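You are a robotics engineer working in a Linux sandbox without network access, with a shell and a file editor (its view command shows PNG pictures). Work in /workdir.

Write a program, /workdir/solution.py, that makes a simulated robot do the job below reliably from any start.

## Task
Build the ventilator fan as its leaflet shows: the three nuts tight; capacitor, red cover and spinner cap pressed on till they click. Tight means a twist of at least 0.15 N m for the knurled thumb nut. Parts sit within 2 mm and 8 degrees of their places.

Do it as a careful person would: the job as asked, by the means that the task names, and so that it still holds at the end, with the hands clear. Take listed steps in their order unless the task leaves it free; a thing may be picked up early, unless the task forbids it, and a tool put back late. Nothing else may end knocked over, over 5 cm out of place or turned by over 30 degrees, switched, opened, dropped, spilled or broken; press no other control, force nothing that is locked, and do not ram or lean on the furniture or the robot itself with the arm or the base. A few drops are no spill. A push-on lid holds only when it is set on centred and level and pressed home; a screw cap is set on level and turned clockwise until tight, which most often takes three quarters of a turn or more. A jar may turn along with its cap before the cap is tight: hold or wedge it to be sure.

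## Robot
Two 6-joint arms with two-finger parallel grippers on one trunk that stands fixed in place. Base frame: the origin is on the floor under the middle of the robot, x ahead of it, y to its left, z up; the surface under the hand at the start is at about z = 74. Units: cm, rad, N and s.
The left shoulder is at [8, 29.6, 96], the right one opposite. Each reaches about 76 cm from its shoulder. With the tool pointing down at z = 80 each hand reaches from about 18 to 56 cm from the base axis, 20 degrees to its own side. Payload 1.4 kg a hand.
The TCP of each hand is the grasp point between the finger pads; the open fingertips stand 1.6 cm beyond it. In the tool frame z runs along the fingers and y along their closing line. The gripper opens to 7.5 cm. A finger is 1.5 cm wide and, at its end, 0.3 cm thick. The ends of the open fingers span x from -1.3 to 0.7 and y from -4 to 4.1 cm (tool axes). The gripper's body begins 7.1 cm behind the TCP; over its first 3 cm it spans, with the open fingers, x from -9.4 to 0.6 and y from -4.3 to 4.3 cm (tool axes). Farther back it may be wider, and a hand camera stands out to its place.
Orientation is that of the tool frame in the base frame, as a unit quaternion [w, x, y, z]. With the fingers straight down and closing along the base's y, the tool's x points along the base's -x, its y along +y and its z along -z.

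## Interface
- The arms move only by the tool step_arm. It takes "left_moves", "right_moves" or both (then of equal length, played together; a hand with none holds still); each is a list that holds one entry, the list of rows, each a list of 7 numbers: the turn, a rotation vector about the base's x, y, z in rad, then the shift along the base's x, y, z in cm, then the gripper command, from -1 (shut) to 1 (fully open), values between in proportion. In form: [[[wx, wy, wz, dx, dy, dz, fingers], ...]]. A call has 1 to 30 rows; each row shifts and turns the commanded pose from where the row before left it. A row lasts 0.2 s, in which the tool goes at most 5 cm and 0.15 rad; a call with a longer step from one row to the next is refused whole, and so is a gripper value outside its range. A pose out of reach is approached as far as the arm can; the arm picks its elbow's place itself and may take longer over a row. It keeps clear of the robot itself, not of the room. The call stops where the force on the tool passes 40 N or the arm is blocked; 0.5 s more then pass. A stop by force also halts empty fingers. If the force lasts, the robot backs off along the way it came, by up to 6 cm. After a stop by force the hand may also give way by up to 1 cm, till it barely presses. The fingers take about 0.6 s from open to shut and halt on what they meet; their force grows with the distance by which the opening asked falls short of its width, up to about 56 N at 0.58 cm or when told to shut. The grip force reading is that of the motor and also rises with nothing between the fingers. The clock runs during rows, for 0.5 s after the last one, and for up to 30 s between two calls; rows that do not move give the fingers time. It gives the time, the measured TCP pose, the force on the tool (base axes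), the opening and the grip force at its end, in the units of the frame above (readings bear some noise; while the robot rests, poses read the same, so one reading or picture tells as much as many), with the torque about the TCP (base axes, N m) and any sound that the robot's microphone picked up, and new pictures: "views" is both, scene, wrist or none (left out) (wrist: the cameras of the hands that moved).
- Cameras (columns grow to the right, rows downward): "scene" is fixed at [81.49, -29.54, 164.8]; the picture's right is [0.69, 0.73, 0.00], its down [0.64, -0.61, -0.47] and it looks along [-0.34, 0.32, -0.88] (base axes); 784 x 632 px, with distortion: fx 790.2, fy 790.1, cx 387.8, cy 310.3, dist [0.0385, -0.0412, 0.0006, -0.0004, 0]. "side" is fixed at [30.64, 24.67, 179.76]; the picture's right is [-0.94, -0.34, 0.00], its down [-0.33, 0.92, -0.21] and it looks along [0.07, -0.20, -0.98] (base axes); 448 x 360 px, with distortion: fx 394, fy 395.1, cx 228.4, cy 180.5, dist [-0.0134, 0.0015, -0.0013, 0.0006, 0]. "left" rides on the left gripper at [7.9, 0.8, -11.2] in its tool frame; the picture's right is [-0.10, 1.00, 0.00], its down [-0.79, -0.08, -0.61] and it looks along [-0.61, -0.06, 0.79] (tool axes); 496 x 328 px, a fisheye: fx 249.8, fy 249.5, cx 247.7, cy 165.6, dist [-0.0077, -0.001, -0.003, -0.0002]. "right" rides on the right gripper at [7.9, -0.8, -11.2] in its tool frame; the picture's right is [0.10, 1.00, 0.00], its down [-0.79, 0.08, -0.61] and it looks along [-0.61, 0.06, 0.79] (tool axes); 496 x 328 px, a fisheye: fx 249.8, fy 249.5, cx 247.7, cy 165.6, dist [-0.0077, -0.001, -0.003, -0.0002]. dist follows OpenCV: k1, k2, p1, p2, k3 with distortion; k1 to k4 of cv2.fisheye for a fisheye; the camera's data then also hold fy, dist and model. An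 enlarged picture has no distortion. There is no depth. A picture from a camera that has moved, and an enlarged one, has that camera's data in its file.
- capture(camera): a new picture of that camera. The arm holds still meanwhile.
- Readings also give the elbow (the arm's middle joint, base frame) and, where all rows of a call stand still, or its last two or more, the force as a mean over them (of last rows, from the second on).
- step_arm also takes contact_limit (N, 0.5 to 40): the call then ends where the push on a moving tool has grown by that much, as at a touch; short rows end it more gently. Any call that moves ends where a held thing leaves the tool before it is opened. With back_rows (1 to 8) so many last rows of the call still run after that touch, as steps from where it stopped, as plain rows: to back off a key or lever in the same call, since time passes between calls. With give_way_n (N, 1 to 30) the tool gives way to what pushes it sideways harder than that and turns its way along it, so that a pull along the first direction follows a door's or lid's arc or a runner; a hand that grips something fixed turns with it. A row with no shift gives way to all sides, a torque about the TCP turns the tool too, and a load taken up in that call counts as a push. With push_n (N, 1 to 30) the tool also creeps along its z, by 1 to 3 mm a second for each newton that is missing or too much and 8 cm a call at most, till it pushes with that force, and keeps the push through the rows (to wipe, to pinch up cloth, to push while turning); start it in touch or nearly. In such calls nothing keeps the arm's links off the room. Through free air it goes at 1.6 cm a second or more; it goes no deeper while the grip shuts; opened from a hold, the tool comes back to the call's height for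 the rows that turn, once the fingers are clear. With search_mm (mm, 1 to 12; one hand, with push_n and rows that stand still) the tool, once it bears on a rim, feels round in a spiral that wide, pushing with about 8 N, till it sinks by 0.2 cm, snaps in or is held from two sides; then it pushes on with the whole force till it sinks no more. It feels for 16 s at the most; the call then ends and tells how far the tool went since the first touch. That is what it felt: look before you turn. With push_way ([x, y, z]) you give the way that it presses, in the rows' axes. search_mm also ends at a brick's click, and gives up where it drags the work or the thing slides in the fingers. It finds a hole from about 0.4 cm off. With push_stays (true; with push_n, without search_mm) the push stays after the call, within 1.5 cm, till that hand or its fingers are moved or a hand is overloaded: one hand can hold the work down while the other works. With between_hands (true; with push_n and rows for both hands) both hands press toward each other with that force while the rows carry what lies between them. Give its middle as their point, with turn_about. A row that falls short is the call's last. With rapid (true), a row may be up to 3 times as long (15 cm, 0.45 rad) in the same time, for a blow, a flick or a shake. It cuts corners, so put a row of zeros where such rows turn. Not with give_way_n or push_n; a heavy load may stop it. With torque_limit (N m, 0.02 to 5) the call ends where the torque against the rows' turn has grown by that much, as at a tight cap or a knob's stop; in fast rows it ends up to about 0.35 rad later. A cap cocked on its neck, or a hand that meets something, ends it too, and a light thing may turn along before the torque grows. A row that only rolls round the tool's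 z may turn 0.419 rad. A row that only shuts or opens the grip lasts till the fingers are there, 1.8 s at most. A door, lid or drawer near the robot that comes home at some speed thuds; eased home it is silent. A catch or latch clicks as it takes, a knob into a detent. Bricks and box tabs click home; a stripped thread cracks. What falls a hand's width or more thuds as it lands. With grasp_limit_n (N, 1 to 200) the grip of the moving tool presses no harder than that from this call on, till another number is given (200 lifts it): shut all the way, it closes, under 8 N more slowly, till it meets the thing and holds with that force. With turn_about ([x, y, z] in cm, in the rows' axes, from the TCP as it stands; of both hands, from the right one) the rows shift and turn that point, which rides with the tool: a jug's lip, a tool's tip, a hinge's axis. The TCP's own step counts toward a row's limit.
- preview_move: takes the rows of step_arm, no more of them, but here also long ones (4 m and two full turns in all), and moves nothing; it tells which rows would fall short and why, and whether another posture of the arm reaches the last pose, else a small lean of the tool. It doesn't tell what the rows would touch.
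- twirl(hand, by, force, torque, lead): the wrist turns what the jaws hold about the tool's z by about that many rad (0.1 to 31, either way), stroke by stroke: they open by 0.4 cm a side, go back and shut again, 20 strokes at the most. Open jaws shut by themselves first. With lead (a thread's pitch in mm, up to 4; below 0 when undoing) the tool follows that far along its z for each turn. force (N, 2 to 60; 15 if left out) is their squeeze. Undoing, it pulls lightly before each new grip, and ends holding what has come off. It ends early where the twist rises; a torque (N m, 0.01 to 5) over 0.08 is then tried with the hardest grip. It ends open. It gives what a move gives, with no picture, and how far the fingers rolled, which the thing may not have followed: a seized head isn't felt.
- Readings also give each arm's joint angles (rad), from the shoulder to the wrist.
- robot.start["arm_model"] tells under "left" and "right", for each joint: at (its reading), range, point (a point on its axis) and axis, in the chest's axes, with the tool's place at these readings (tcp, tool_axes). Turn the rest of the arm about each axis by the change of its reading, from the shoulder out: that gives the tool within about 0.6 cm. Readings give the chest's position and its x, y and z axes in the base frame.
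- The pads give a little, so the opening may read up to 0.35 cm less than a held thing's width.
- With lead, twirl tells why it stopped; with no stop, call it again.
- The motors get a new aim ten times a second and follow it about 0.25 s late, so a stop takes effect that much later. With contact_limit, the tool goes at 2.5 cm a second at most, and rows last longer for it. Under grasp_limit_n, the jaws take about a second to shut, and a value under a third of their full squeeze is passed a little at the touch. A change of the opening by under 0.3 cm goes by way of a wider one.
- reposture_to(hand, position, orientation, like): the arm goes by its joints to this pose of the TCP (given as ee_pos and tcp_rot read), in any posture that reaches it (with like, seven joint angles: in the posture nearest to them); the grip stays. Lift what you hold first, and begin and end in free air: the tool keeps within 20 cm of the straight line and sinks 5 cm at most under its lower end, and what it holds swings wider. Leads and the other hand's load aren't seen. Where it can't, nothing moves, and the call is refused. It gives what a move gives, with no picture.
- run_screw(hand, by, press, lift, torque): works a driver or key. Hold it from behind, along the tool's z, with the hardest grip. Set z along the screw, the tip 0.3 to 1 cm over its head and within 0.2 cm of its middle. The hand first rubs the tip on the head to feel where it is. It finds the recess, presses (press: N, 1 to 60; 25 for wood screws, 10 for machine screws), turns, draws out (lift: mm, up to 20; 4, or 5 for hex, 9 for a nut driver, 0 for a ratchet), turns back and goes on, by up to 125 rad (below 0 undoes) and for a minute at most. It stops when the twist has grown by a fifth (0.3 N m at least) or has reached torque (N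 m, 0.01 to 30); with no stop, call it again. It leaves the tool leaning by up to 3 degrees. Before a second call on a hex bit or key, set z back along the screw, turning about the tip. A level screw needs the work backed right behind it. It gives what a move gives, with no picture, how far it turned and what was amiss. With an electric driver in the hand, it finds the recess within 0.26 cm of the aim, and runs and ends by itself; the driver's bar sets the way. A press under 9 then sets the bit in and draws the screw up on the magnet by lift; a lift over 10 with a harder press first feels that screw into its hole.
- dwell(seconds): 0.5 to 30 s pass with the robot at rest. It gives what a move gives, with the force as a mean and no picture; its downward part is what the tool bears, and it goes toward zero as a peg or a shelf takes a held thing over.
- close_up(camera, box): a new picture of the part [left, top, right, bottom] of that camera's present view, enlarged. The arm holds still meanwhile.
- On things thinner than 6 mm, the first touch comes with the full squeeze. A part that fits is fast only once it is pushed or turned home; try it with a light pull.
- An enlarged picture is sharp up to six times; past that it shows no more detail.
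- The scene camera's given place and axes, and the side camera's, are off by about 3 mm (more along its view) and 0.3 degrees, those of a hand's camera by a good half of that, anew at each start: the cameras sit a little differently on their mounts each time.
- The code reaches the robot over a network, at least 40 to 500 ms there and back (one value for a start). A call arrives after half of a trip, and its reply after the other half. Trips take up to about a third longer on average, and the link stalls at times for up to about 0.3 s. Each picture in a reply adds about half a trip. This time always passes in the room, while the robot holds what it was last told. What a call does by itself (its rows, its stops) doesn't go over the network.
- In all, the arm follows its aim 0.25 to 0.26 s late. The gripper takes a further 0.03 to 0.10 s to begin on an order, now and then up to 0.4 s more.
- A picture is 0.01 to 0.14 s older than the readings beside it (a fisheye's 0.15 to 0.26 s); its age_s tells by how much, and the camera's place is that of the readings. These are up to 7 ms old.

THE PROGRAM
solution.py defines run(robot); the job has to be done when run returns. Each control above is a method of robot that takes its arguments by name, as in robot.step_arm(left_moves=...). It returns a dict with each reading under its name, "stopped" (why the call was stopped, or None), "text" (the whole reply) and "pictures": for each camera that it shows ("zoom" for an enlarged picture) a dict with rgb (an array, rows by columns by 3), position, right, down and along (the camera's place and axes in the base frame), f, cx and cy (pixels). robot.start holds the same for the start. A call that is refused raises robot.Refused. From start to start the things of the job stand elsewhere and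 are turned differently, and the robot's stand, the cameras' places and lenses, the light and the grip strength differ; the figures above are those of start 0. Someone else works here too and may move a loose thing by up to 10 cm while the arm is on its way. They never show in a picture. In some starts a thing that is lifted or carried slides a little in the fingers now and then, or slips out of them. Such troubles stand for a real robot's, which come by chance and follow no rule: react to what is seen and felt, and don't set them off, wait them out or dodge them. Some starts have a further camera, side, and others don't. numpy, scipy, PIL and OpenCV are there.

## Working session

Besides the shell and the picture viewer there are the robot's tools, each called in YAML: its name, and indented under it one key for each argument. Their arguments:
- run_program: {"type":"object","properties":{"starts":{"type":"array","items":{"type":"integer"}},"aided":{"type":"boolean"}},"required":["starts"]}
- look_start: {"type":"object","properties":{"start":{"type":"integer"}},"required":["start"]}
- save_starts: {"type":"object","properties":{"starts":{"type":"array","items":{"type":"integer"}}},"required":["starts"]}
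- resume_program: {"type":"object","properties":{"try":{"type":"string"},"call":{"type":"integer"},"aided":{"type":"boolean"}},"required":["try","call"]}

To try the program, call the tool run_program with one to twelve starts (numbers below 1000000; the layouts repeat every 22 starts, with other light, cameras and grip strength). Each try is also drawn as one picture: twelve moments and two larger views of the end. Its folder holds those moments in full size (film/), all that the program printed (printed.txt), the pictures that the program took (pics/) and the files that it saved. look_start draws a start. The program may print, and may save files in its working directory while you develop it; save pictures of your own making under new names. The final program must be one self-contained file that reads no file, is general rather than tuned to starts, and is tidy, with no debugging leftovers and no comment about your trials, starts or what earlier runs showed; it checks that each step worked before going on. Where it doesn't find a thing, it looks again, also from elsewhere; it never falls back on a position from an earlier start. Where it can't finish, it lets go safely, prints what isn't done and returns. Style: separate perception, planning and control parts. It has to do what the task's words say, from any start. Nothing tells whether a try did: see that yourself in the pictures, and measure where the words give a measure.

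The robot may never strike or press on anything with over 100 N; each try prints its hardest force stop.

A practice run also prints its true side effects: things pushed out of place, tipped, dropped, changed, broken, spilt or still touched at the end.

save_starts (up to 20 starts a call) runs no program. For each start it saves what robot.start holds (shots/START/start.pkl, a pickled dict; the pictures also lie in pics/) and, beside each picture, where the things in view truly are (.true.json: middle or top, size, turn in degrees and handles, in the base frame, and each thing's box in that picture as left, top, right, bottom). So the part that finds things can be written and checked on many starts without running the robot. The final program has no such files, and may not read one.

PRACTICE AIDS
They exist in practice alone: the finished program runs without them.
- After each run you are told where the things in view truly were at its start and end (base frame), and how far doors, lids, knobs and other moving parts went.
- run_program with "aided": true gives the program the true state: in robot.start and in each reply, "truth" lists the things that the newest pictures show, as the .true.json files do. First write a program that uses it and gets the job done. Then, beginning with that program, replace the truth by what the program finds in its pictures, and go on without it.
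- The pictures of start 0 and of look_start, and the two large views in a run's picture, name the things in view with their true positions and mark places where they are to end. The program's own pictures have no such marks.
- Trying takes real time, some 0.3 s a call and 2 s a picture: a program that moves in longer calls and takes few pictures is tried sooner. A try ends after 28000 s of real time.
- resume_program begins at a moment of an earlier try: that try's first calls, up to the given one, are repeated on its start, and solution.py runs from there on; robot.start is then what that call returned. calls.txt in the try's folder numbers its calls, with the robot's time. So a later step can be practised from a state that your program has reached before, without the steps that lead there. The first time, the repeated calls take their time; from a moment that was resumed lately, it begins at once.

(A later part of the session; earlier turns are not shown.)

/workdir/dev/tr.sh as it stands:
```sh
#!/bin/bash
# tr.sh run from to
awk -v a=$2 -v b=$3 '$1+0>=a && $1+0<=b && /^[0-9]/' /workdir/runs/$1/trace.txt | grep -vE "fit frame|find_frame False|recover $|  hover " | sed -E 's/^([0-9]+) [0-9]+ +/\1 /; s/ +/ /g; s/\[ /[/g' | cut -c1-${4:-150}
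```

run_program:
  starts: [155,156,157,164,165,166,167,168,169,171,172,173]
  aided: true

```text
start 155: the program ran to its end; ended at 490 s after 313 calls; force stops 0; side effects: none; picture: runs/015_start155/film.png
truly, at the start (base frame, cm): ventilator frame middle [47.8, -17.6, 77.3], turned 90.0 degrees; long distance tube middle [55.6, 15.2, 77.2], turned 163.0 degrees; long distance tube middle [45.7, 0.5, 76.0], turned 123.0 degrees; long distance tube middle [59.2, 15.4, 77.2], turned -178.0 degrees; red-sealed bearing middle [69.3, 10.7, 74.4], turned 154.0 degrees; red-sealed bearing middle [47.1, 26.6, 75.2], turned 16.0 degrees; small wound stator middle [44.2, -33.2, 75.9], turned -91.0 degrees; cage rotor middle [39.2, 28.0, 79.0], turned -114.0 degrees; nylon spacer middle [43.5, -6.3, 74.5], turned 64.0 degrees; three-eared end shield middle [57.9, -37.3, 75.4], turned 147.0 degrees; shaft collar middle [49.6, 0.8, 74.4], turned -39.0 degrees; fan propeller middle [63.5, -0.3, 75.1], turned -90.0 degrees; porcelain fuse carrier middle [36.5, 15.8, 75.0], turned -173.0 degrees; knurled thumb nut middle [51.7, -3.5, 74.7], turned -175.0 degrees; knurled thumb nut middle [54.2, 4.6, 74.7], turned 139.0 degrees; knurled thumb nut middle [34.9, 2.7, 74.7], turned 112.0 degrees
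truly, at the end (base frame, cm): ventilator frame middle [33.2, -0.2, 77.3], turned 90.0 degrees; long distance tube middle [55.6, 15.2, 77.2], turned 163.0 degrees; long distance tube middle [45.7, 0.5, 76.0], turned 123.0 degrees; long distance tube middle [59.2, 15.4, 77.2], turned -178.0 degrees; red-sealed bearing middle [33.2, -0.3, 75.6], turned 98.0 degrees; red-sealed bearing middle [42.0, 27.4, 74.4], turned 17.0 degrees; small wound stator middle [44.2, -33.2, 75.9], turned -91.0 degrees; cage rotor middle [33.2, -0.3, 80.2], turned -165.0 degrees; nylon spacer middle [43.5, -6.3, 74.5], turned 64.0 degrees; three-eared end shield middle [57.9, -37.3, 75.4], turned 147.0 degrees; shaft collar middle [49.6, 0.8, 74.4], turned -39.0 degrees; fan propeller middle [63.5, -0.3, 75.1], turned -90.0 degrees; porcelain fuse carrier middle [36.5, 15.8, 75.0], turned -173.0 degrees; knurled thumb nut middle [51.7, -3.5, 74.7], turned -175.0 degrees; knurled thumb nut middle [54.2, 4.6, 74.7], turned 139.0 degrees; knurled thumb nut middle [33.4, -15.6, 74.7], turned 97.0 degrees
Setback: the bearing is not where it was.
t 490.3 ['bearing', 'rotor', 'spinner cap']

start 156: the program ran to its end; ended at 492 s after 251 calls; force stops 0; side effects: none; picture: runs/015_start156/film.png
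truly, at the start (base frame, cm): ventilator frame middle [49.3, -3.0, 77.3], turned -90.0 degrees; long distance tube middle [59.7, 15.8, 77.2], turned -170.0 degrees; long distance tube middle [56.6, 10.9, 76.0], turned 125.0 degrees; long distance tube middle [37.7, 3.4, 76.0], turned -56.0 degrees; red-sealed bearing middle [31.6, -1.0, 74.4], turned -130.0 degrees; red-sealed bearing middle [31.5, 5.9, 74.4], turned -71.0 degrees; small wound stator middle [38.2, -31.7, 75.9], turned -7.0 degrees; cage rotor middle [49.6, 32.6, 79.0], turned 19.0 degrees; nylon spacer middle [71.8, 31.3, 74.5], turned -111.0 degrees; three-eared end shield middle [50.0, -23.0, 75.4], turned 97.0 degrees; shaft collar middle [61.6, 31.4, 74.4], turned -27.0 degrees; fan propeller middle [64.4, -3.7, 75.1], turned -4.0 degrees; porcelain fuse carrier middle [37.7, 24.5, 75.0], turned -124.0 degrees; knurled thumb nut middle [43.0, 16.1, 75.9], turned 26.0 degrees; knurled thumb nut middle [54.9, 34.9, 74.7], turned -27.0 degrees; knurled thumb nut middle [43.4, 30.5, 74.7], turned -144.0 degrees
truly, at the end (base frame, cm): ventilator frame middle [33.1, -8.3, 77.3], turned -30.0 degrees; long distance tube middle [59.7, 15.8, 77.2], turned -170.0 degrees; long distance tube middle [56.6, 10.9, 76.0], turned 125.0 degrees; long distance tube middle [37.7, 3.4, 76.0], turned -56.0 degrees; red-sealed bearing middle [32.3, 14.5, 74.4], turned -116.0 degrees; red-sealed bearing middle [33.1, -8.4, 75.6], turned -81.0 degrees; small wound stator middle [38.2, -31.7, 75.9], turned -7.0 degrees; cage rotor middle [33.1, -8.4, 80.2], turned 9.0 degrees; nylon spacer middle [42.3, 38.3, 74.5], turned -96.0 degrees; three-eared end shield middle [50.0, -23.0, 75.4], turned 97.0 degrees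; shaft collar middle [61.6, 31.4, 74.4], turned -27.0 degrees; fan propeller middle [64.4, -3.7, 75.1], turned -4.0 degrees; porcelain fuse carrier middle [37.7, 24.5, 75.0], turned -124.0 degrees; knurled thumb nut middle [43.0, 16.1, 75.9], turned 26.0 degrees; knurled thumb nut middle [54.9, 34.9, 74.7], turned -27.0 degrees; knurled thumb nut middle [43.4, 30.5, 74.7], turned -144.0 degrees
t 491.8 ['bearing', 'rotor', 'spinner cap']

start 157: the program ran to its end; ended at 614 s after 345 calls; force stops 0; side effects: none; picture: runs/015_start157/film.png
truly, at the start (base frame, cm): ventilator frame middle [49.7, -12.4, 77.3], turned 90.0 degrees; long distance tube middle [43.6, 0.5, 76.0], turned -127.0 degrees; long distance tube middle [45.8, 37.8, 74.6], turned 157.0 degrees; long distance tube middle [61.5, -21.7, 76.0], turned 167.0 degrees; red-sealed bearing middle [47.1, 8.5, 75.6], turned 116.0 degrees; red-sealed bearing middle [50.9, 2.5, 74.4], turned -55.0 degrees; small wound stator middle [29.0, -14.2, 75.9], turned -23.0 degrees; cage rotor middle [61.4, 31.5, 75.6], turned 4.0 degrees; nylon spacer middle [61.0, -16.5, 74.5], turned 8.0 degrees; three-eared end shield middle [60.6, -30.6, 75.4], turned -77.0 degrees; shaft collar middle [64.4, 4.6, 74.4], turned 22.0 degrees; fan propeller middle [65.3, -5.3, 75.1], turned -90.0 degrees; porcelain fuse carrier middle [38.9, 14.7, 76.2], turned -49.0 degrees; knurled thumb nut middle [36.0, 2.3, 74.7], turned 58.0 degrees; knurled thumb nut middle [68.8, 11.9, 74.7], turned 67.0 degrees; knurled thumb nut middle [55.1, 29.2, 74.7], turned 171.0 degrees
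truly, at the end (base frame, cm): 
Setback: no way.
Setback: the fingers missed the nut.
Setback: the nut is not to be found.
Setback: the nut is not where it was.
t 614.2 []

start 164: the program ran to its end; ended at 533 s after 274 calls; force stops 0; side effects: none; picture: runs/015_start164/film.png
truly, at the start (base frame, cm): ventilator frame middle [46.6, 0.2, 77.3], turned -23.0 degrees; long distance tube middle [36.0, 29.4, 76.0], turned -146.0 degrees; long distance tube middle [62.5, 30.1, 76.0], turned 170.0 degrees; long distance tube middle [60.5, 35.4, 76.0], turned -151.0 degrees; red-sealed bearing middle [30.6, 13.3, 74.4], turned -112.0 degrees; red-sealed bearing middle [69.8, 11.6, 74.4], turned 160.0 degrees; small wound stator middle [37.5, -17.4, 75.9], turned -121.0 degrees; cage rotor middle [50.6, 27.4, 80.2], turned 156.0 degrees; nylon spacer middle [54.1, 40.1, 74.5], turned -94.0 degrees; three-eared end shield middle [53.4, -23.4, 75.4], turned -9.0 degrees; shaft collar middle [39.4, 13.5, 75.6], turned -87.0 degrees; fan propeller middle [65.0, 1.5, 75.1], turned -90.0 degrees; porcelain fuse carrier middle [54.9, 31.4, 75.2], turned -73.0 degrees; knurled thumb nut middle [40.3, 28.5, 75.9], turned -156.0 degrees; knurled thumb nut middle [47.9, 33.4, 74.7], turned 177.0 degrees; knurled thumb nut middle [37.0, 22.5, 74.7], turned 86.0 degrees
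truly, at the end (base frame, cm): ventilator frame middle [33.4, -0.5, 77.3], turned -23.0 degrees; long distance tube middle [36.0, 29.4, 76.0], turned -146.0 degrees; long distance tube middle [62.5, 30.1, 76.0], turned 170.0 degrees; long distance tube middle [60.5, 35.4, 76.0], turned -151.0 degrees; red-sealed bearing middle [34.1, 36.7, 74.4], turned -67.0 degrees; red-sealed bearing middle [41.6, 38.1, 74.4], turned 160.0 degrees; small wound stator middle [37.5, -17.4, 75.9], turned -121.0 degrees; cage rotor middle [50.6, 27.4, 80.2], turned 156.0 degrees; nylon spacer middle [54.1, 40.1, 74.5], turned -94.0 degrees; three-eared end shield middle [53.4, -23.4, 75.4], turned -9.0 degrees; shaft collar middle [39.4, 13.5, 75.6], turned -87.0 degrees; fan propeller middle [65.0, 1.5, 75.1], turned -90.0 degrees; porcelain fuse carrier middle [35.2, 45.5, 75.0], turned -16.0 degrees; knurled thumb nut middle [40.3, 28.5, 75.9], turned -156.0 degrees; knurled thumb nut middle [47.9, 33.4, 74.7], turned 177.0 degrees; knurled thumb nut middle [32.4, 15.6, 74.7], turned 57.0 degrees
Setback: the fuse carrier is not where it was.
Setback: no way.
Setback: no way.
t 533.2 []

start 165: the program ran to its end; ended at 307 s after 206 calls; force stops 0; side effects: none; picture: runs/015_start165/film.png
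truly, at the start (base frame, cm): ventilator frame middle [49.3, -8.0, 77.3], turned -90.0 degrees; long distance tube middle [65.5, 18.2, 77.2], turned -106.0 degrees; long distance tube middle [53.0, 6.0, 76.0], turned -170.0 degrees; long distance tube middle [46.3, 30.6, 76.0], turned 157.0 degrees; red-sealed bearing middle [50.7, 21.4, 75.6], turned 28.0 degrees; red-sealed bearing middle [33.9, -6.1, 74.4], turned 67.0 degrees; small wound stator middle [35.7, -22.2, 75.9], turned 146.0 degrees; cage rotor middle [32.1, 12.2, 79.0], turned 89.0 degrees; nylon spacer middle [32.4, 8.0, 74.5], turned 98.0 degrees; three-eared end shield middle [54.5, -35.3, 75.4], turned 145.0 degrees; shaft collar middle [41.3, 3.4, 74.4], turned -33.0 degrees; fan propeller middle [65.3, -5.1, 75.1], turned -89.0 degrees; porcelain fuse carrier middle [68.3, 10.0, 74.6], turned 81.0 degrees; knurled thumb nut middle [64.9, 4.0, 74.7], turned -153.0 degrees; knurled thumb nut middle [34.5, 26.7, 74.7], turned -2.0 degrees; knurled thumb nut middle [60.4, 27.2, 74.7], turned 52.0 degrees
truly, at the end (base frame, cm): ventilator frame middle [33.8, -4.0, 77.3], turned -30.0 degrees; long distance tube middle [65.5, 18.2, 77.2], turned -106.0 degrees; long distance tube middle [53.0, 6.0, 76.0], turned -170.0 degrees; long distance tube middle [46.3, 30.6, 76.0], turned 157.0 degrees; red-sealed bearing middle [50.7, 21.4, 75.6], turned 28.0 degrees; red-sealed bearing middle [33.8, -4.0, 75.6], turned 97.0 degrees; small wound stator middle [35.7, -22.2, 75.9], turned 146.0 degrees; cage rotor middle [33.8, -4.0, 80.2], turned 80.0 degrees; nylon spacer middle [32.4, 8.0, 74.5], turned 98.0 degrees; three-eared end shield middle [54.5, -35.3, 75.4], turned 145.0 degrees; shaft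 collar middle [41.3, 3.4, 74.4], turned -33.0 degrees; fan propeller middle [65.3, -5.1, 75.1], turned -89.0 degrees; porcelain fuse carrier middle [45.3, -16.8, 75.0], turned 105.0 degrees; knurled thumb nut middle [64.9, 4.0, 74.7], turned -153.0 degrees; knurled thumb nut middle [34.5, 26.7, 74.7], turned -2.0 degrees; knurled thumb nut middle [60.4, 27.2, 74.7], turned 52.0 degrees
Setback: the bearing is not where it was.
t 306.8 ['bearing', 'rotor', 'spinner cap']

start 166: the program ran to its end; ended at 716 s after 386 calls; force stops 0; side effects: none; picture: runs/015_start166/film.png
truly, at the start (base frame, cm): ventilator frame middle [49.2, -0.9, 77.3], turned -179.0 degrees; long distance tube middle [33.5, 18.1, 76.0], turned -19.0 degrees; long distance tube middle [52.6, 22.5, 77.2], turned 140.0 degrees; long distance tube middle [36.1, 30.3, 76.0], turned -97.0 degrees; red-sealed bearing middle [27.9, 22.7, 74.4], turned 67.0 degrees; red-sealed bearing middle [36.8, 35.0, 74.4], turned -8.0 degrees; small wound stator middle [28.6, 1.2, 75.9], turned 102.0 degrees; cage rotor middle [44.6, 40.7, 79.0], turned -69.0 degrees; nylon spacer middle [53.6, 42.6, 74.5], turned 6.0 degrees; three-eared end shield middle [58.1, -21.3, 75.4], turned -5.0 degrees; shaft collar middle [62.9, 18.8, 75.6], turned 102.0 degrees; fan propeller middle [65.3, 4.7, 75.1], turned -90.0 degrees; porcelain fuse carrier middle [68.9, 16.1, 75.0], turned 19.0 degrees; knurled thumb nut middle [53.4, 10.2, 74.7], turned 162.0 degrees; knurled thumb nut middle [31.8, 10.7, 74.7], turned 104.0 degrees; knurled thumb nut middle [45.5, 15.6, 74.7], turned -118.0 degrees
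truly, at the end (base frame, cm): ventilator frame middle [35.3, 0.3, 77.3], turned -180.0 degrees; long distance tube middle [33.5, 18.1, 76.0], turned -19.0 degrees; long distance tube middle [52.6, 22.5, 77.2], turned 140.0 degrees; long distance tube middle [36.1, 30.3, 76.0], turned -97.0 degrees; red-sealed bearing middle [27.9, 22.7, 74.4], turned 67.0 degrees; red-sealed bearing middle [36.8, 35.0, 74.4], turned -8.0 degrees; small wound stator middle [34.2, -16.7, 75.9], turned 72.0 degrees; cage rotor middle [37.9, 42.6, 75.6], turned -107.0 degrees; nylon spacer middle [53.6, 42.6, 74.5], turned 6.0 degrees; three-eared end shield middle [58.1, -21.3, 75.4], turned -5.0 degrees; shaft collar middle [62.9, 18.8, 75.6], turned 102.0 degrees; fan propeller middle [65.3, 4.7, 75.1], turned -90.0 degrees; porcelain fuse carrier middle [46.1, 40.3, 75.0], turned 13.0 degrees; knurled thumb nut middle [53.4, 10.2, 74.7], turned 162.0 degrees; knurled thumb nut middle [31.8, 10.7, 74.7], turned 104.0 degrees; knurled thumb nut middle [45.5, 15.6, 74.7], turned -118.0 degrees
Setback: the fuse carrier does not lie right in the fingers.
Setback: the rotor is not to be found.
Setback: the rotor is not to be found.
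Setback: the rotor is not to be found.
t 716.3 []

start 167: the program ran to its end; ended at 620 s after 322 calls; force stops 1, the hardest at 42 N; side effects: none; picture: runs/015_start167/film.png
truly, at the start (base frame, cm): ventilator frame middle [50.0, -6.6, 77.3], turned -89.0 degrees; long distance tube middle [38.4, 1.7, 76.0], turned -144.0 degrees; long distance tube middle [62.7, 29.6, 76.0], turned 5.0 degrees; long distance tube middle [42.7, 4.6, 76.0], turned -10.0 degrees; red-sealed bearing middle [33.1, 2.6, 74.4], turned -163.0 degrees; red-sealed bearing middle [72.9, 18.0, 74.4], turned -6.0 degrees; small wound stator middle [24.0, -16.0, 75.9], turned 83.0 degrees; cage rotor middle [38.0, -6.4, 79.0], turned 61.0 degrees; nylon spacer middle [62.6, 4.0, 74.5], turned 170.0 degrees; three-eared end shield middle [50.4, -36.2, 75.4], turned -155.0 degrees; shaft collar middle [24.2, -4.1, 74.4], turned 154.0 degrees; fan propeller middle [65.3, -5.3, 75.1], turned -90.0 degrees; porcelain fuse carrier middle [59.4, 21.2, 76.2], turned -167.0 degrees; knurled thumb nut middle [56.5, 7.8, 75.9], turned 97.0 degrees; knurled thumb nut middle [53.2, 26.6, 74.7], turned -64.0 degrees; knurled thumb nut middle [41.2, 15.3, 75.9], turned 79.0 degrees
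truly, at the end (base frame, cm): ventilator frame middle [38.2, -6.5, 79.3], turned 180.0 degrees; long distance tube middle [38.4, 1.7, 76.0], turned -145.0 degrees; long distance tube middle [62.7, 29.6, 76.0], turned 5.0 degrees; long distance tube middle [42.7, 4.6, 76.0], turned -10.0 degrees; red-sealed bearing middle [33.1, 2.6, 74.4], turned -163.0 degrees; red-sealed bearing middle [73.4, 17.9, 74.4], turned -4.0 degrees; small wound stator middle [24.0, -16.0, 75.9], turned 83.0 degrees; cage rotor middle [30.7, -4.1, 75.7], turned 82.0 degrees; nylon spacer middle [62.6, 4.0, 74.5], turned 170.0 degrees; three-eared end shield middle [50.4, -36.2, 75.4], turned -155.0 degrees; shaft collar middle [24.2, -4.1, 74.4], turned 154.0 degrees; fan propeller middle [65.3, -5.3, 75.1], turned -90.0 degrees; porcelain fuse carrier middle [59.4, 21.2, 76.2], turned -167.0 degrees; knurled thumb nut middle [56.5, 7.8, 75.9], turned 97.0 degrees; knurled thumb nut middle [53.2, 26.6, 74.7], turned -64.0 degrees; knurled thumb nut middle [41.2, 15.3, 75.9], turned 79.0 degrees
Setback: the fingers missed the bearing.
Setback: the bearing is not where it was.
Setback: the bearing is not where it was.
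Setback: the rotor is not to be found.
Setback: the rotor is not to be found.
Setback: the rotor is not to be found.
t 619.9 []

start 168: the program ran to its end; ended at 383 s after 249 calls; force stops 0; side effects: none; picture: runs/015_start168/film.png
truly, at the start (base frame, cm): ventilator frame middle [34.7, -4.1, 77.3], turned 96.0 degrees; long distance tube middle [47.8, 10.4, 77.2], turned 143.0 degrees; long distance tube middle [46.1, 26.0, 76.0], turned 180.0 degrees; long distance tube middle [69.8, 11.2, 76.0], turned 139.0 degrees; red-sealed bearing middle [77.0, 12.0, 74.4], turned 70.0 degrees; red-sealed bearing middle [58.9, 9.0, 75.6], turned 132.0 degrees; small wound stator middle [55.3, -23.1, 75.9], turned -168.0 degrees; cage rotor middle [40.1, 25.4, 79.0], turned 83.0 degrees; nylon spacer middle [53.6, -13.6, 74.5], turned 9.0 degrees; three-eared end shield middle [42.3, -34.9, 75.4], turned -75.0 degrees; shaft collar middle [50.0, 27.9, 74.4], turned 115.0 degrees; fan propeller middle [60.7, -3.1, 75.1], turned -15.0 degrees; porcelain fuse carrier middle [69.9, 16.2, 75.0], turned 137.0 degrees; knurled thumb nut middle [35.3, 20.2, 74.7], turned 24.0 degrees; knurled thumb nut middle [63.6, 18.8, 75.9], turned 47.0 degrees; knurled thumb nut middle [62.9, 24.9, 74.7], turned -60.0 degrees
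truly, at the end (base frame, cm): ventilator frame middle [33.3, 0.3, 77.3], turned 116.0 degrees; long distance tube middle [47.8, 10.4, 77.2], turned 143.0 degrees; long distance tube middle [46.1, 26.0, 76.0], turned 180.0 degrees; long distance tube middle [35.6, 32.4, 76.0], turned -174.0 degrees; red-sealed bearing middle [33.3, 0.3, 75.6], turned 55.0 degrees; red-sealed bearing middle [58.9, 9.0, 75.6], turned 132.0 degrees; small wound stator middle [55.3, -23.1, 75.9], turned -168.0 degrees; cage rotor middle [33.2, 0.3, 80.2], turned 39.0 degrees; nylon spacer middle [53.6, -13.6, 74.5], turned 9.0 degrees; three-eared end shield middle [42.3, -34.9, 75.4], turned -75.0 degrees; shaft collar middle [50.0, 27.9, 74.4], turned 115.0 degrees; fan propeller middle [60.7, -3.1, 75.1], turned -15.0 degrees; porcelain fuse carrier middle [44.0, 32.6, 75.0], turned 180.0 degrees; knurled thumb nut middle [35.3, 20.2, 74.7], turned 24.0 degrees; knurled thumb nut middle [63.6, 18.8, 75.9], turned 47.0 degrees; knurled thumb nut middle [57.5, 25.8, 74.7], turned -68.0 degrees
t 382.7 ['bearing', 'rotor', 'spinner cap']

start 169: the program ran to its end; ended at 391 s after 260 calls; force stops 0; side effects: none; picture: runs/015_start169/film.png
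truly, at the start (base frame, cm): ventilator frame middle [49.3, -8.0, 77.3], turned -90.0 degrees; long distance tube middle [45.1, 20.2, 77.2], turned -14.0 degrees; long distance tube middle [61.2, 23.5, 77.2], turned -98.0 degrees; long distance tube middle [42.0, 4.1, 76.0], turned -84.0 degrees; red-sealed bearing middle [45.6, 6.0, 74.4], turned 51.0 degrees; red-sealed bearing middle [52.5, 4.2, 74.4], turned 77.0 degrees; small wound stator middle [34.5, -18.0, 75.9], turned 120.0 degrees; cage rotor middle [35.3, 7.6, 79.0], turned 105.0 degrees; nylon spacer middle [28.0, 11.7, 74.5], turned -45.0 degrees; three-eared end shield middle [62.3, -23.9, 75.4], turned -100.0 degrees; shaft collar middle [56.9, 30.0, 74.4], turned 2.0 degrees; fan propeller middle [64.6, -3.2, 75.1], turned -91.0 degrees; porcelain fuse carrier middle [55.0, 25.3, 74.6], turned -76.0 degrees; knurled thumb nut middle [69.4, 21.6, 74.7], turned 163.0 degrees; knurled thumb nut middle [51.5, 14.6, 75.9], turned 111.0 degrees; knurled thumb nut middle [34.2, -6.9, 74.7], turned -142.0 degrees
truly, at the end (base frame, cm): ventilator frame middle [32.3, -3.4, 77.3], turned -30.0 degrees; long distance tube middle [45.1, 20.2, 77.2], turned -14.0 degrees; long distance tube middle [61.2, 23.5, 77.2], turned -98.0 degrees; long distance tube middle [42.0, 4.1, 76.0], turned -84.0 degrees; red-sealed bearing middle [45.6, 6.0, 74.4], turned 51.0 degrees; red-sealed bearing middle [32.3, -3.4, 75.6], turned 168.0 degrees; small wound stator middle [34.5, -18.0, 75.9], turned 120.0 degrees; cage rotor middle [32.3, -3.4, 80.2], turned 95.0 degrees; nylon spacer middle [28.0, 11.7, 74.5], turned -45.0 degrees; three-eared end shield middle [62.3, -23.9, 75.4], turned -100.0 degrees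; shaft collar middle [56.9, 30.0, 74.4], turned 2.0 degrees; fan propeller middle [64.6, -3.2, 75.1], turned -91.0 degrees; porcelain fuse carrier middle [36.4, -29.5, 75.0], turned 108.0 degrees; knurled thumb nut middle [36.1, 31.6, 74.7], turned 178.0 degrees; knurled thumb nut middle [51.5, 14.6, 75.9], turned 111.0 degrees; knurled thumb nut middle [42.1, -23.6, 74.7], turned -172.0 degrees
Setback: the nut is not where it was.
t 390.9 ['bearing', 'rotor', 'spinner cap']

start 171: the program ran to its end; ended at 458 s after 244 calls; force stops 0; side effects: none; picture: runs/015_start171/film.png
truly, at the start (base frame, cm): ventilator frame middle [49.3, -8.0, 77.3], turned -90.0 degrees; long distance tube middle [36.5, 11.9, 76.0], turned -81.0 degrees; long distance tube middle [40.9, 5.9, 76.0], turned -119.0 degrees; long distance tube middle [37.1, -7.6, 76.0], turned 70.0 degrees; red-sealed bearing middle [55.1, 13.3, 75.6], turned -166.0 degrees; red-sealed bearing middle [46.8, 24.3, 75.1], turned 101.0 degrees; small wound stator middle [28.1, -16.8, 75.9], turned -85.0 degrees; cage rotor middle [60.1, 30.4, 79.0], turned 168.0 degrees; nylon spacer middle [40.9, 8.8, 75.7], turned 5.0 degrees; three-eared end shield middle [57.0, -26.8, 75.4], turned -92.0 degrees; shaft collar middle [62.4, 4.1, 74.4], turned -25.0 degrees; fan propeller middle [65.3, -5.3, 75.1], turned -90.0 degrees; porcelain fuse carrier middle [61.1, 25.2, 75.0], turned -37.0 degrees; knurled thumb nut middle [47.0, 4.9, 74.7], turned -41.0 degrees; knurled thumb nut middle [52.2, 8.5, 75.9], turned -10.0 degrees; knurled thumb nut middle [38.4, 24.3, 75.0], turned 7.0 degrees
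truly, at the end (base frame, cm): ventilator frame middle [33.2, -1.2, 77.3], turned -30.0 degrees; long distance tube middle [36.5, 11.9, 76.0], turned -81.0 degrees; long distance tube middle [40.9, 5.9, 76.0], turned -119.0 degrees; long distance tube middle [36.4, -22.4, 76.0], turned 40.0 degrees; red-sealed bearing middle [45.9, 32.7, 74.4], turned -137.0 degrees; red-sealed bearing middle [41.3, 28.2, 74.4], turned 13.0 degrees; small wound stator middle [28.1, -16.8, 75.9], turned -85.0 degrees; cage rotor middle [60.1, 30.4, 79.0], turned 168.0 degrees; nylon spacer middle [40.9, 8.8, 75.7], turned 5.0 degrees; three-eared end shield middle [57.0, -26.8, 75.4], turned -92.0 degrees; shaft collar middle [62.4, 4.1, 74.4], turned -25.0 degrees; fan propeller middle [65.3, -5.3, 75.1], turned -90.0 degrees; porcelain fuse carrier middle [61.1, 25.2, 75.0], turned -37.0 degrees; knurled thumb nut middle [47.0, 4.9, 74.7], turned -41.0 degrees; knurled thumb nut middle [52.2, 8.5, 75.9], turned -10.0 degrees; knurled thumb nut middle [36.9, 34.2, 74.7], turned 51.0 degrees
Setback: no good grip on the bearing.
Setback: the spinner cap is not where it was.
Setback: the spinner cap is not where it was.
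Setback: no good grip on the fuse carrier.
t 458.0 []

start 172: the program ran to its end; ended at 451 s after 253 calls; force stops 0; side effects: none; picture: runs/015_start172/film.png
truly, at the start (base frame, cm): ventilator frame middle [47.6, -3.9, 77.3], turned -8.0 degrees; long distance tube middle [56.9, 5.3, 74.6], turned -2.0 degrees; long distance tube middle [64.2, -14.0, 76.0], turned -106.0 degrees; long distance tube middle [40.9, 26.5, 74.6], turned 180.0 degrees; red-sealed bearing middle [34.0, 6.8, 74.4], turned -166.0 degrees; red-sealed bearing middle [24.6, 4.8, 74.4], turned 157.0 degrees; small wound stator middle [33.6, -34.9, 75.9], turned -103.0 degrees; cage rotor middle [50.0, 28.3, 79.0], turned 99.0 degrees; nylon spacer middle [49.1, -16.4, 74.5], turned -121.0 degrees; three-eared end shield middle [51.8, -29.1, 75.4], turned 129.0 degrees; shaft collar middle [64.5, 19.9, 75.6], turned -2.0 degrees; fan propeller middle [65.3, -5.2, 75.1], turned -90.0 degrees; porcelain fuse carrier middle [42.1, 21.2, 76.2], turned 40.0 degrees; knurled thumb nut middle [60.7, 27.1, 74.7], turned 62.0 degrees; knurled thumb nut middle [52.3, 12.0, 75.9], turned 102.0 degrees; knurled thumb nut middle [53.7, 17.7, 75.9], turned 112.0 degrees
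truly, at the end (base frame, cm): ventilator frame middle [33.6, -4.3, 77.3], turned -28.0 degrees; long distance tube middle [38.7, -23.0, 76.0], turned -45.0 degrees; long distance tube middle [64.2, -14.0, 76.0], turned -106.0 degrees; long distance tube middle [34.7, 33.7, 76.0], turned -17.0 degrees; red-sealed bearing middle [33.6, -4.2, 75.6], turned -164.0 degrees; red-sealed bearing middle [24.6, 4.8, 74.4], turned 157.0 degrees; small wound stator middle [33.6, -34.9, 75.9], turned -103.0 degrees; cage rotor middle [33.6, -4.2, 80.2], turned 51.0 degrees; nylon spacer middle [49.1, -16.4, 74.5], turned -121.0 degrees; three-eared end shield middle [51.8, -29.1, 75.4], turned 129.0 degrees; shaft collar middle [64.5, 19.9, 75.6], turned -2.0 degrees; fan propeller middle [65.3, -5.2, 75.1], turned -90.0 degrees; porcelain fuse carrier middle [42.1, 21.2, 76.2], turned 40.0 degrees; knurled thumb nut middle [60.7, 27.1, 74.7], turned 62.0 degrees; knurled thumb nut middle [52.3, 12.0, 75.9], turned 102.0 degrees; knurled thumb nut middle [53.7, 17.7, 75.9], turned 112.0 degrees
t 450.5 ['bearing', 'rotor', 'spinner cap']

start 173: the program ran to its end; ended at 584 s after 339 calls; force stops 0; side effects: none; picture: runs/015_start173/film.png
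truly, at the start (base frame, cm): ventilator frame middle [49.3, -8.0, 77.3], turned -90.0 degrees; long distance tube middle [37.7, 3.2, 76.0], turned 121.0 degrees; long distance tube middle [64.5, 17.5, 77.2], turned -94.0 degrees; long distance tube middle [51.0, 7.9, 77.2], turned -12.0 degrees; red-sealed bearing middle [33.1, 8.9, 74.4], turned 24.0 degrees; red-sealed bearing middle [54.3, 4.1, 74.4], turned 92.0 degrees; small wound stator middle [47.3, -25.5, 75.9], turned 103.0 degrees; cage rotor middle [69.0, 16.9, 79.0], turned 109.0 degrees; nylon spacer middle [39.4, 8.6, 75.7], turned 131.0 degrees; three-eared end shield middle [63.1, -28.9, 75.4], turned -162.0 degrees; shaft collar middle [44.6, 26.3, 74.4], turned 21.0 degrees; fan propeller middle [65.0, -5.1, 75.1], turned -86.0 degrees; porcelain fuse carrier middle [69.2, 9.3, 74.6], turned -82.0 degrees; knurled thumb nut middle [37.6, -13.6, 74.7], turned -57.0 degrees; knurled thumb nut middle [43.8, 4.1, 74.7], turned 6.0 degrees; knurled thumb nut middle [35.4, 23.2, 74.7], turned -15.0 degrees
truly, at the end (base frame, cm): ventilator frame middle [29.9, -4.5, 77.3], turned -30.0 degrees; long distance tube middle [37.7, 3.2, 76.0], turned 121.0 degrees; long distance tube middle [43.0, 33.4, 76.0], turned -78.0 degrees; long distance tube middle [51.0, 7.9, 77.2], turned -11.0 degrees; red-sealed bearing middle [30.5, -3.3, 77.0], turned -19.0 degrees; red-sealed bearing middle [54.3, 4.1, 74.4], turned 92.0 degrees; small wound stator middle [47.3, -25.5, 75.9], turned 103.0 degrees; cage rotor middle [28.6, -7.5, 77.7], turned 151.0 degrees; nylon spacer middle [39.3, 8.6, 75.7], turned 131.0 degrees; three-eared end shield middle [63.1, -28.9, 75.4], turned -162.0 degrees; shaft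 collar middle [44.6, 26.3, 74.4], turned 21.0 degrees; fan propeller middle [37.3, -37.0, 75.1], turned -128.0 degrees; porcelain fuse carrier middle [68.5, 9.9, 74.6], turned -80.0 degrees; knurled thumb nut middle [37.6, -13.6, 74.7], turned -57.0 degrees; knurled thumb nut middle [43.8, 4.1, 74.7], turned 6.0 degrees; knurled thumb nut middle [35.4, 23.2, 74.7], turned -15.0 degrees
Setback: no good grip on the fuse carrier.
Setback: no good grip on the fuse carrier.
Setback: no way.
Setback: the rotor is not where it was.
Setback: the spinner cap is not in its place.
Setback: the spinner cap is not where it was.
t 584.4 ['bearing', 'rotor']
```

```bash
cd /workdir && ls runs/015_start157
cat > dev/ts.sh <<'E'
#!/bin/bash
# ts.sh run from to width: short trace without fits
awk -v a=$2 -v b=$3 '$1+0>=a && $1+0<=b && /^[0-9]/' /workdir/runs/$1/trace.txt | grep -vE " fit [a-z ]+ s[0-9]| fit s[0-9]|find_frame False|recover $|  hover |close_in|let_go|  h [0-9-]|pass_gate|calibrate| lower " | sed -E 's/^([0-9]+) [0-9]+ +/\1 /; s/ +/ /g; s/\[ /[/g' | cut -c1-${4:-130}
E
chmod +x dev/ts.sh; for r in 155 165 169; do echo == $r; grep -n "fit step:spinner" runs/015_start$r/trace.txt | head -1; a=$(grep "fit step:spinner" runs/015_start$r/trace.txt | head -1 | cut -d' ' -f1); dev/tr.sh 015_start$r $a 999 130 | grep -A40 "set_in"; done
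```

```text
calls.txt
film
film.png
fits.pkl
pics
printed.txt
replies.pkl
solution.py
state_h_343.pkl
state_p_50.pkl
trace.txt
== 155
223:286 453 fit step:spinner cap
295 set_in Fitting L cap[43.7 16.2 76.4] cost 1.4 tilt0 w2.2 o3.8
296 pass_gate 0.63 0.00
297 fit spinner cap s0.47 sh0.77 d [0.02 -0.02 -0.05] [0.5 0.5 -0. ] chi0
299 fit rotor s0.40 sh1.00 d [-0.02 0. 0.01] [0.7 0.1 0. ] chi1
304 close_in 5 [-0.01 0.01 -0.09] 0.1
305 lower 0.18 -> True
305 h 0.13 F [0.8, -0.9, 2.5]
305 push 14 2.40
306 !! step_arm None heard: snap
307 z 86.23 F [-2.4, 2.0, 6.8]
307 press_in -> True
307 let_go L
312 fit spinner cap s0.60 sh1.00 d [0.02 0.04 0.1 ] [-0.8 -0.6 -0. ] chi1
312 misfit -> 0.10 0.02
312 secure -> True
312 DONE spinner cap cpu 70
== 165
151:179 268 fit step:spinner cap
187 set_in Fitting L cap[50.5 27.4 75. ] cost 0.0 tilt0 w2.2 o3.8
188 pass_gate 0.63 0.00
189 fit spinner cap s0.51 sh0.76 d [0.01 -0.01 -0.03] [-0.4 -0.2 -0. ] chi0
191 fit rotor s0.38 sh1.00 d [-0.01 0. 0.01] [0.7 0.1 -0. ] chi0
197 close_in 6 [0.06 -0.04 0.49] 0.2
198 lower 0.18 -> True
198 h 0.06 F [3.5, -5.6, 4.1]
198 push 14 2.40
199 !! step_arm None heard: snap
200 z 86.41 F [-2.5, 2.9, 5.9]
200 press_in -> True
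200 let_go L
205 fit spinner cap s0.63 sh1.00 d [-0.01 0.04 0.03] [-1.1 -0.9 0. ] chi1
205 misfit -> 0.03 0.02
205 secure -> True
205 DONE spinner cap cpu 36
== 169
189:234 355 fit step:spinner cap
242 set_in Fitting L cap[35.3 22.2 75.5] cost 0.1 tilt0 w2.2 o3.8
243 pass_gate 0.63 0.00
244 fit spinner cap s0.47 sh0.77 d [0.01 -0.01 -0.03] [-0.4 -0.3 0. ] chi0
246 fit rotor s0.32 sh1.00 d [0.01 0.01 0.01] [0.5 0.6 -0. ] chi1
251 close_in 5 [-0.06 0.04 -0.07] 0.3
252 lower 0.18 -> True
252 h 0.11 F [1.6, -2.6, 3.2]
252 push 14 2.40
253 !! step_arm None heard: snap
254 z 86.30 F [-5.2, 9.3, 6.5]
254 press_in -> True
254 let_go L
259 fit spinner cap s0.50 sh1.00 d [-0.09 0.01 0.03] [0.5 0.1 -0. ] chi1
259 misfit -> 0.03 0.01
259 secure -> True
259 DONE spinner cap cpu 48
```

```bash
cd /workdir && dev/ts.sh 015_start157 0 999 170
```

```text
0 survey
12 room frame[50.1 -12.5 74. ] board[51.5 15.9 73.9] leaflet[73.5 -8. 74. ] propeller[65.7 -5.2 74. ] shield[62. -30.5 74. ] stator[29.4 -14.4 74. ] cover[47.5 -29.3 73.9
12 sweep [frame]
30 reconsider bearing[47.6 8.3 75.2]
34 search L [47.56 8.34 75.6 ] 4.60 [bearing] -> [bearing[48.1 8.1 74. ]]
34 reconsider carrier[39.3 14.6 75.1]
37 search L [39.33 14.57 76.14] 5.26 [fuse carrier] -> [carrier[39.6 14.8 75.1]]
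37 reconsider cap[36.3 20.3 75.1] T90
40 search L [37.14 19.71 75.1 ] 5.11 [spinner cap] -> [cap[37.8 20.7 75.1] T89]
40 reconsider capacitor[51.7 25.3 75.3] T90
43 search L [51.79 27.76 75.26] 6.76 [capacitor] -> [capacitor[51.5 25.6 75.2] T90]
43 reconsider tube[47.1 39.4 74.6] T89
44 !! step_arm None left hand out of reach, approached as far as the arm can: row 10 (row 10: the arm would meet the robot's body; short by 0.4 cm and 0.0 rad)
46 search L [46.34 37.56 74.6 ] 5.60 [tube] -> [tube[45.7 36.4 74.6] T89]
46 reconsider rotor[62.3 26.2 75.6] T89
49 search L [61.92 31.2 75.63] 9.64 [rotor] -> []
50 sweep [board,frame,capacitor,fuse carrier,red cover,tube,tube,tube,bearing,stator,rotor,nylon spacer,bearing,end shield,nut,nut,nut,collar,propeller,spinner cap]
50 ROOM frame[50.2 -12.5 74. ] board[51.5 15.9 73.9] leaflet[73.5 -8. 74. ] propeller[65.7 -5.2 74. ] shield[62. -30.5 74. ] stator[29.4 -14.4 74. ] cover[47.5 -29.3 73.9
50 site_frame
50 take Errand L nut[36.5 2.1 74. ] cost 0.5 tilt0 w2.2 o3.8
59 held w2.09 [-0.24 0.09 0.01 -0.01 -0.01 -0. ]
59 put_down L [36.5 31. 74. ]
67 take Siting R frame[50.2 -12.5 74. ] cost 0.3 tilt5 w6.7 o7.5
83 held w6.68 [0.14 0.06 0.2 0.01 -0. -0. ]
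83 put_down R [33. 0. 74.]
91 errand Moving L capacitor[51.5 25.6 75.2] T90 cost 2.9 tilt0 w5.0 o6.6 cpu 28
91 take Moving L capacitor[51.5 25.6 75.2] T90 cost 2.9 tilt0 w5.0 o6.6
103 held w4.90 [0.09 0.02 -0.09 -0. -0. -0.01]
103 put_down L [30.33 12.01 75.26]
112 errand Errand L capacitor[30.3 12. 75.3] T89 cost 2.9 tilt34 w2.5 o4.1 cpu 29
112 take Errand L capacitor[30.3 12. 75.3] T89 cost 2.9 tilt34 w2.5 o4.1
120 held w2.36 [-0.11 0.14 0.24 0.04 0. 0.02]
120 put_down L [30.5 14.5 74. ]
129 reconsider capacitor[30.5 14.6 74. ]
132 search L [30.53 14.56 76.51] 6.76 [capacitor] -> [capacitor[30. 14.9 74. ]]
132 errand Errand L tube[45.7 36.4 74.6] T89 cost 3.3 tilt35 w1.2 o2.8 cpu 33
132 take Errand L tube[45.7 36.4 74.6] T89 cost 3.3 tilt35 w1.2 o2.8
141 held w1.10 [-0.1 -0.09 -0.2 -0.02 -0. -0.01]
141 put_down L [45.5 34. 74. ]
149 errand Errand R bearing[51.4 2.3 74. ] cost 0.7 tilt20 w2.4 o4.0 cpu 59
149 take Errand R bearing[51.4 2.3 74. ] cost 0.7 tilt20 w2.4 o4.0
158 held w2.27 [-0.02 0.14 0.02 -0. 0. -0. ]
158 put_down R [42.5 -17. 74. ]
166 errand Errand R tube[44. 0.4 74. ] cost 0.5 tilt5 w1.2 o2.8 cpu 83
166 take Errand R tube[44. 0.4 74. ] cost 0.5 tilt5 w1.2 o2.8
175 held w1.06 [-0.18 0.03 -0.06 -0. 0. 0. ]
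175 put_down R [36.5 -24.5 74. ]
183 errand Errand L carrier[39.6 14.8 75.1] cost 1.1 tilt0 w1.2 o2.8 cpu 103
183 take Errand L carrier[39.6 14.8 75.1] cost 1.1 tilt0 w1.2 o2.8
193 held w1.09 [0.07 0.09 -0.08 -0.01 -0.02 -0.01]
193 put_down L [42.5 29.5 73.94]
202 reconsider bearing[48.1 8.1 74. ]
205 search L [48.1 8.07 74.4 ] 4.60 [bearing] -> [bearing[47.5 8.6 75.2]]
205 errand Moving L rotor[62.1 26.2 75.6] T89 cost 5.1 tilt9 w3.3 o4.9 cpu 127
205 take Moving L rotor[62.1 26.2 75.6] T89 cost 5.1 tilt9 w3.3 o4.9
216 held w3.20 [-0.09 0.02 -0.02 0. -0. -0.01]
216 put_down L [27.34 29.72 75.62]
224 errand Errand L nut[69.3 11.7 74. ] cost 2.6 tilt44 w2.2 o3.8 cpu 130
224 take Errand L nut[69.3 11.7 74. ] cost 2.6 tilt44 w2.2 o3.8
234 SETBACK the fingers missed the nut
235 reconsider nut[68.7 12. 73.9]
237 search L [68.66 11.98 74.64] 4.76 [nut] -> []
238 errand Raking L nut[71. 11.6 74. ] cost 4.0 tilt54 w0.0 o0.0 cpu 135
238 rake Raking L nut[71. 11.6 74. ] cost 4.0 tilt54 w0.0 o0.0
251 reconsider nut[67.6 8.1 73.9]
253 search L [67.65 8.11 74.62] 4.76 [nut] -> []
255 search L [67.65 8.11 74.62] 13 [nut] -> []
257 search L [67.65 8.11 74.62] 4.76 [nut] -> []
259 search L [67.65 8.11 74.62] 13 [nut] -> []
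259 survey
271 room leaflet[73.5 -8. 74. ] propeller[65.7 -5.2 74. ] shield[62. -30.5 74. ] stator[29.4 -14.4 74. ] cover[47.5 -29.3 73.9] collar[64.8 4.4 74. ] nut[55.6 29. 74. ] t
271 reconsider nut[72.2 10.4 75.1] T89
274 search L [72.2 9.66 75.06] 4.76 [nut] -> []
276 search L [72.2 9.66 75.06] 13 [nut] -> []
278 search L [72.2 9.66 75.06] 4.76 [nut] -> []
280 search L [72.2 9.66 75.06] 13 [nut] -> []
280 survey
292 room leaflet[73.5 -8. 74. ] propeller[65.7 -5.2 74. ] shield[62. -30.5 74. ] stator[29.4 -14.4 74. ] cover[47.5 -29.3 73.9] collar[64.8 4.4 74. ] nut[55.6 29. 74. ] t
292 sweep [nut]
295 search L [67. 2. 74.] 12 [nut] -> []
297 search L [67. 20. 74.] 12 [nut] -> []
299 search L [48. 2. 74.] 12 [nut] -> []
301 search L [48. 20. 74.] 12 [nut] -> []
304 search R [67. -17. 74.] 12 [nut] -> []
305 search L [67. 37. 74.] 12 [nut] -> []
307 search R [48. -17. 74.] 12 [nut] -> []
309 !! step_arm None left hand out of reach, approached as far as the arm can: row 5 (row 5: the arm would meet the robot's body; short by 0.6 cm and 0.0 rad)
310 search L [48. 37. 74.] 12 [nut] -> []
312 search L [29. 2. 74.] 12 [nut] -> []
314 search L [29. 20. 74.] 12 [nut] -> []
317 search R [67. -36. 74.] 12 [nut] -> []
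319 search R [29. -17. 74.] 12 [nut] -> []
321 !! step_arm None left hand out of reach, approached as far as the arm can: row 5 (row 5: the arm would meet the robot's body; short by 3.1 cm and 0.035 rad)
322 search L [29. 37. 74.] 12 [nut] -> []
325 search R [48. -36. 74.] 12 [nut] -> []
326 !! step_arm None right hand out of reach, approached as far as the arm can: row 8 (row 8: the arm would meet the robot's body; short by 0.6 cm and 0.0 rad)
327 search R [29. -36. 74.] 12 [nut] -> []
328 survey
339 room leaflet[73.5 -8. 74. ] propeller[65.7 -5.2 74. ] shield[62. -30.5 74. ] stator[29.4 -14.4 74. ] cover[47.5 -29.3 73.9] collar[64.8 4.4 74. ] nut[55.6 29. 74. ] t
339 errand Raking L nut[72.2 9.5 74. ] cost 4.8 tilt58 w0.0 o0.0 cpu 154
339 rake Raking L nut[72.2 9.5 74. ] cost 4.8 tilt58 w0.0 o0.0
343 SETBACK the nut is not where it was
343 GAVE UP nut
343 ROOM frame[32.9 -0.1 74.1] board[51.7 16.3 73.9] leaflet[73.5 -8. 74. ] propeller[65.7 -5.2 74. ] shield[62. -30.5 74. ] stator[29.4 -14.4 74. ] cover[47.5 -29.3 73.9
```

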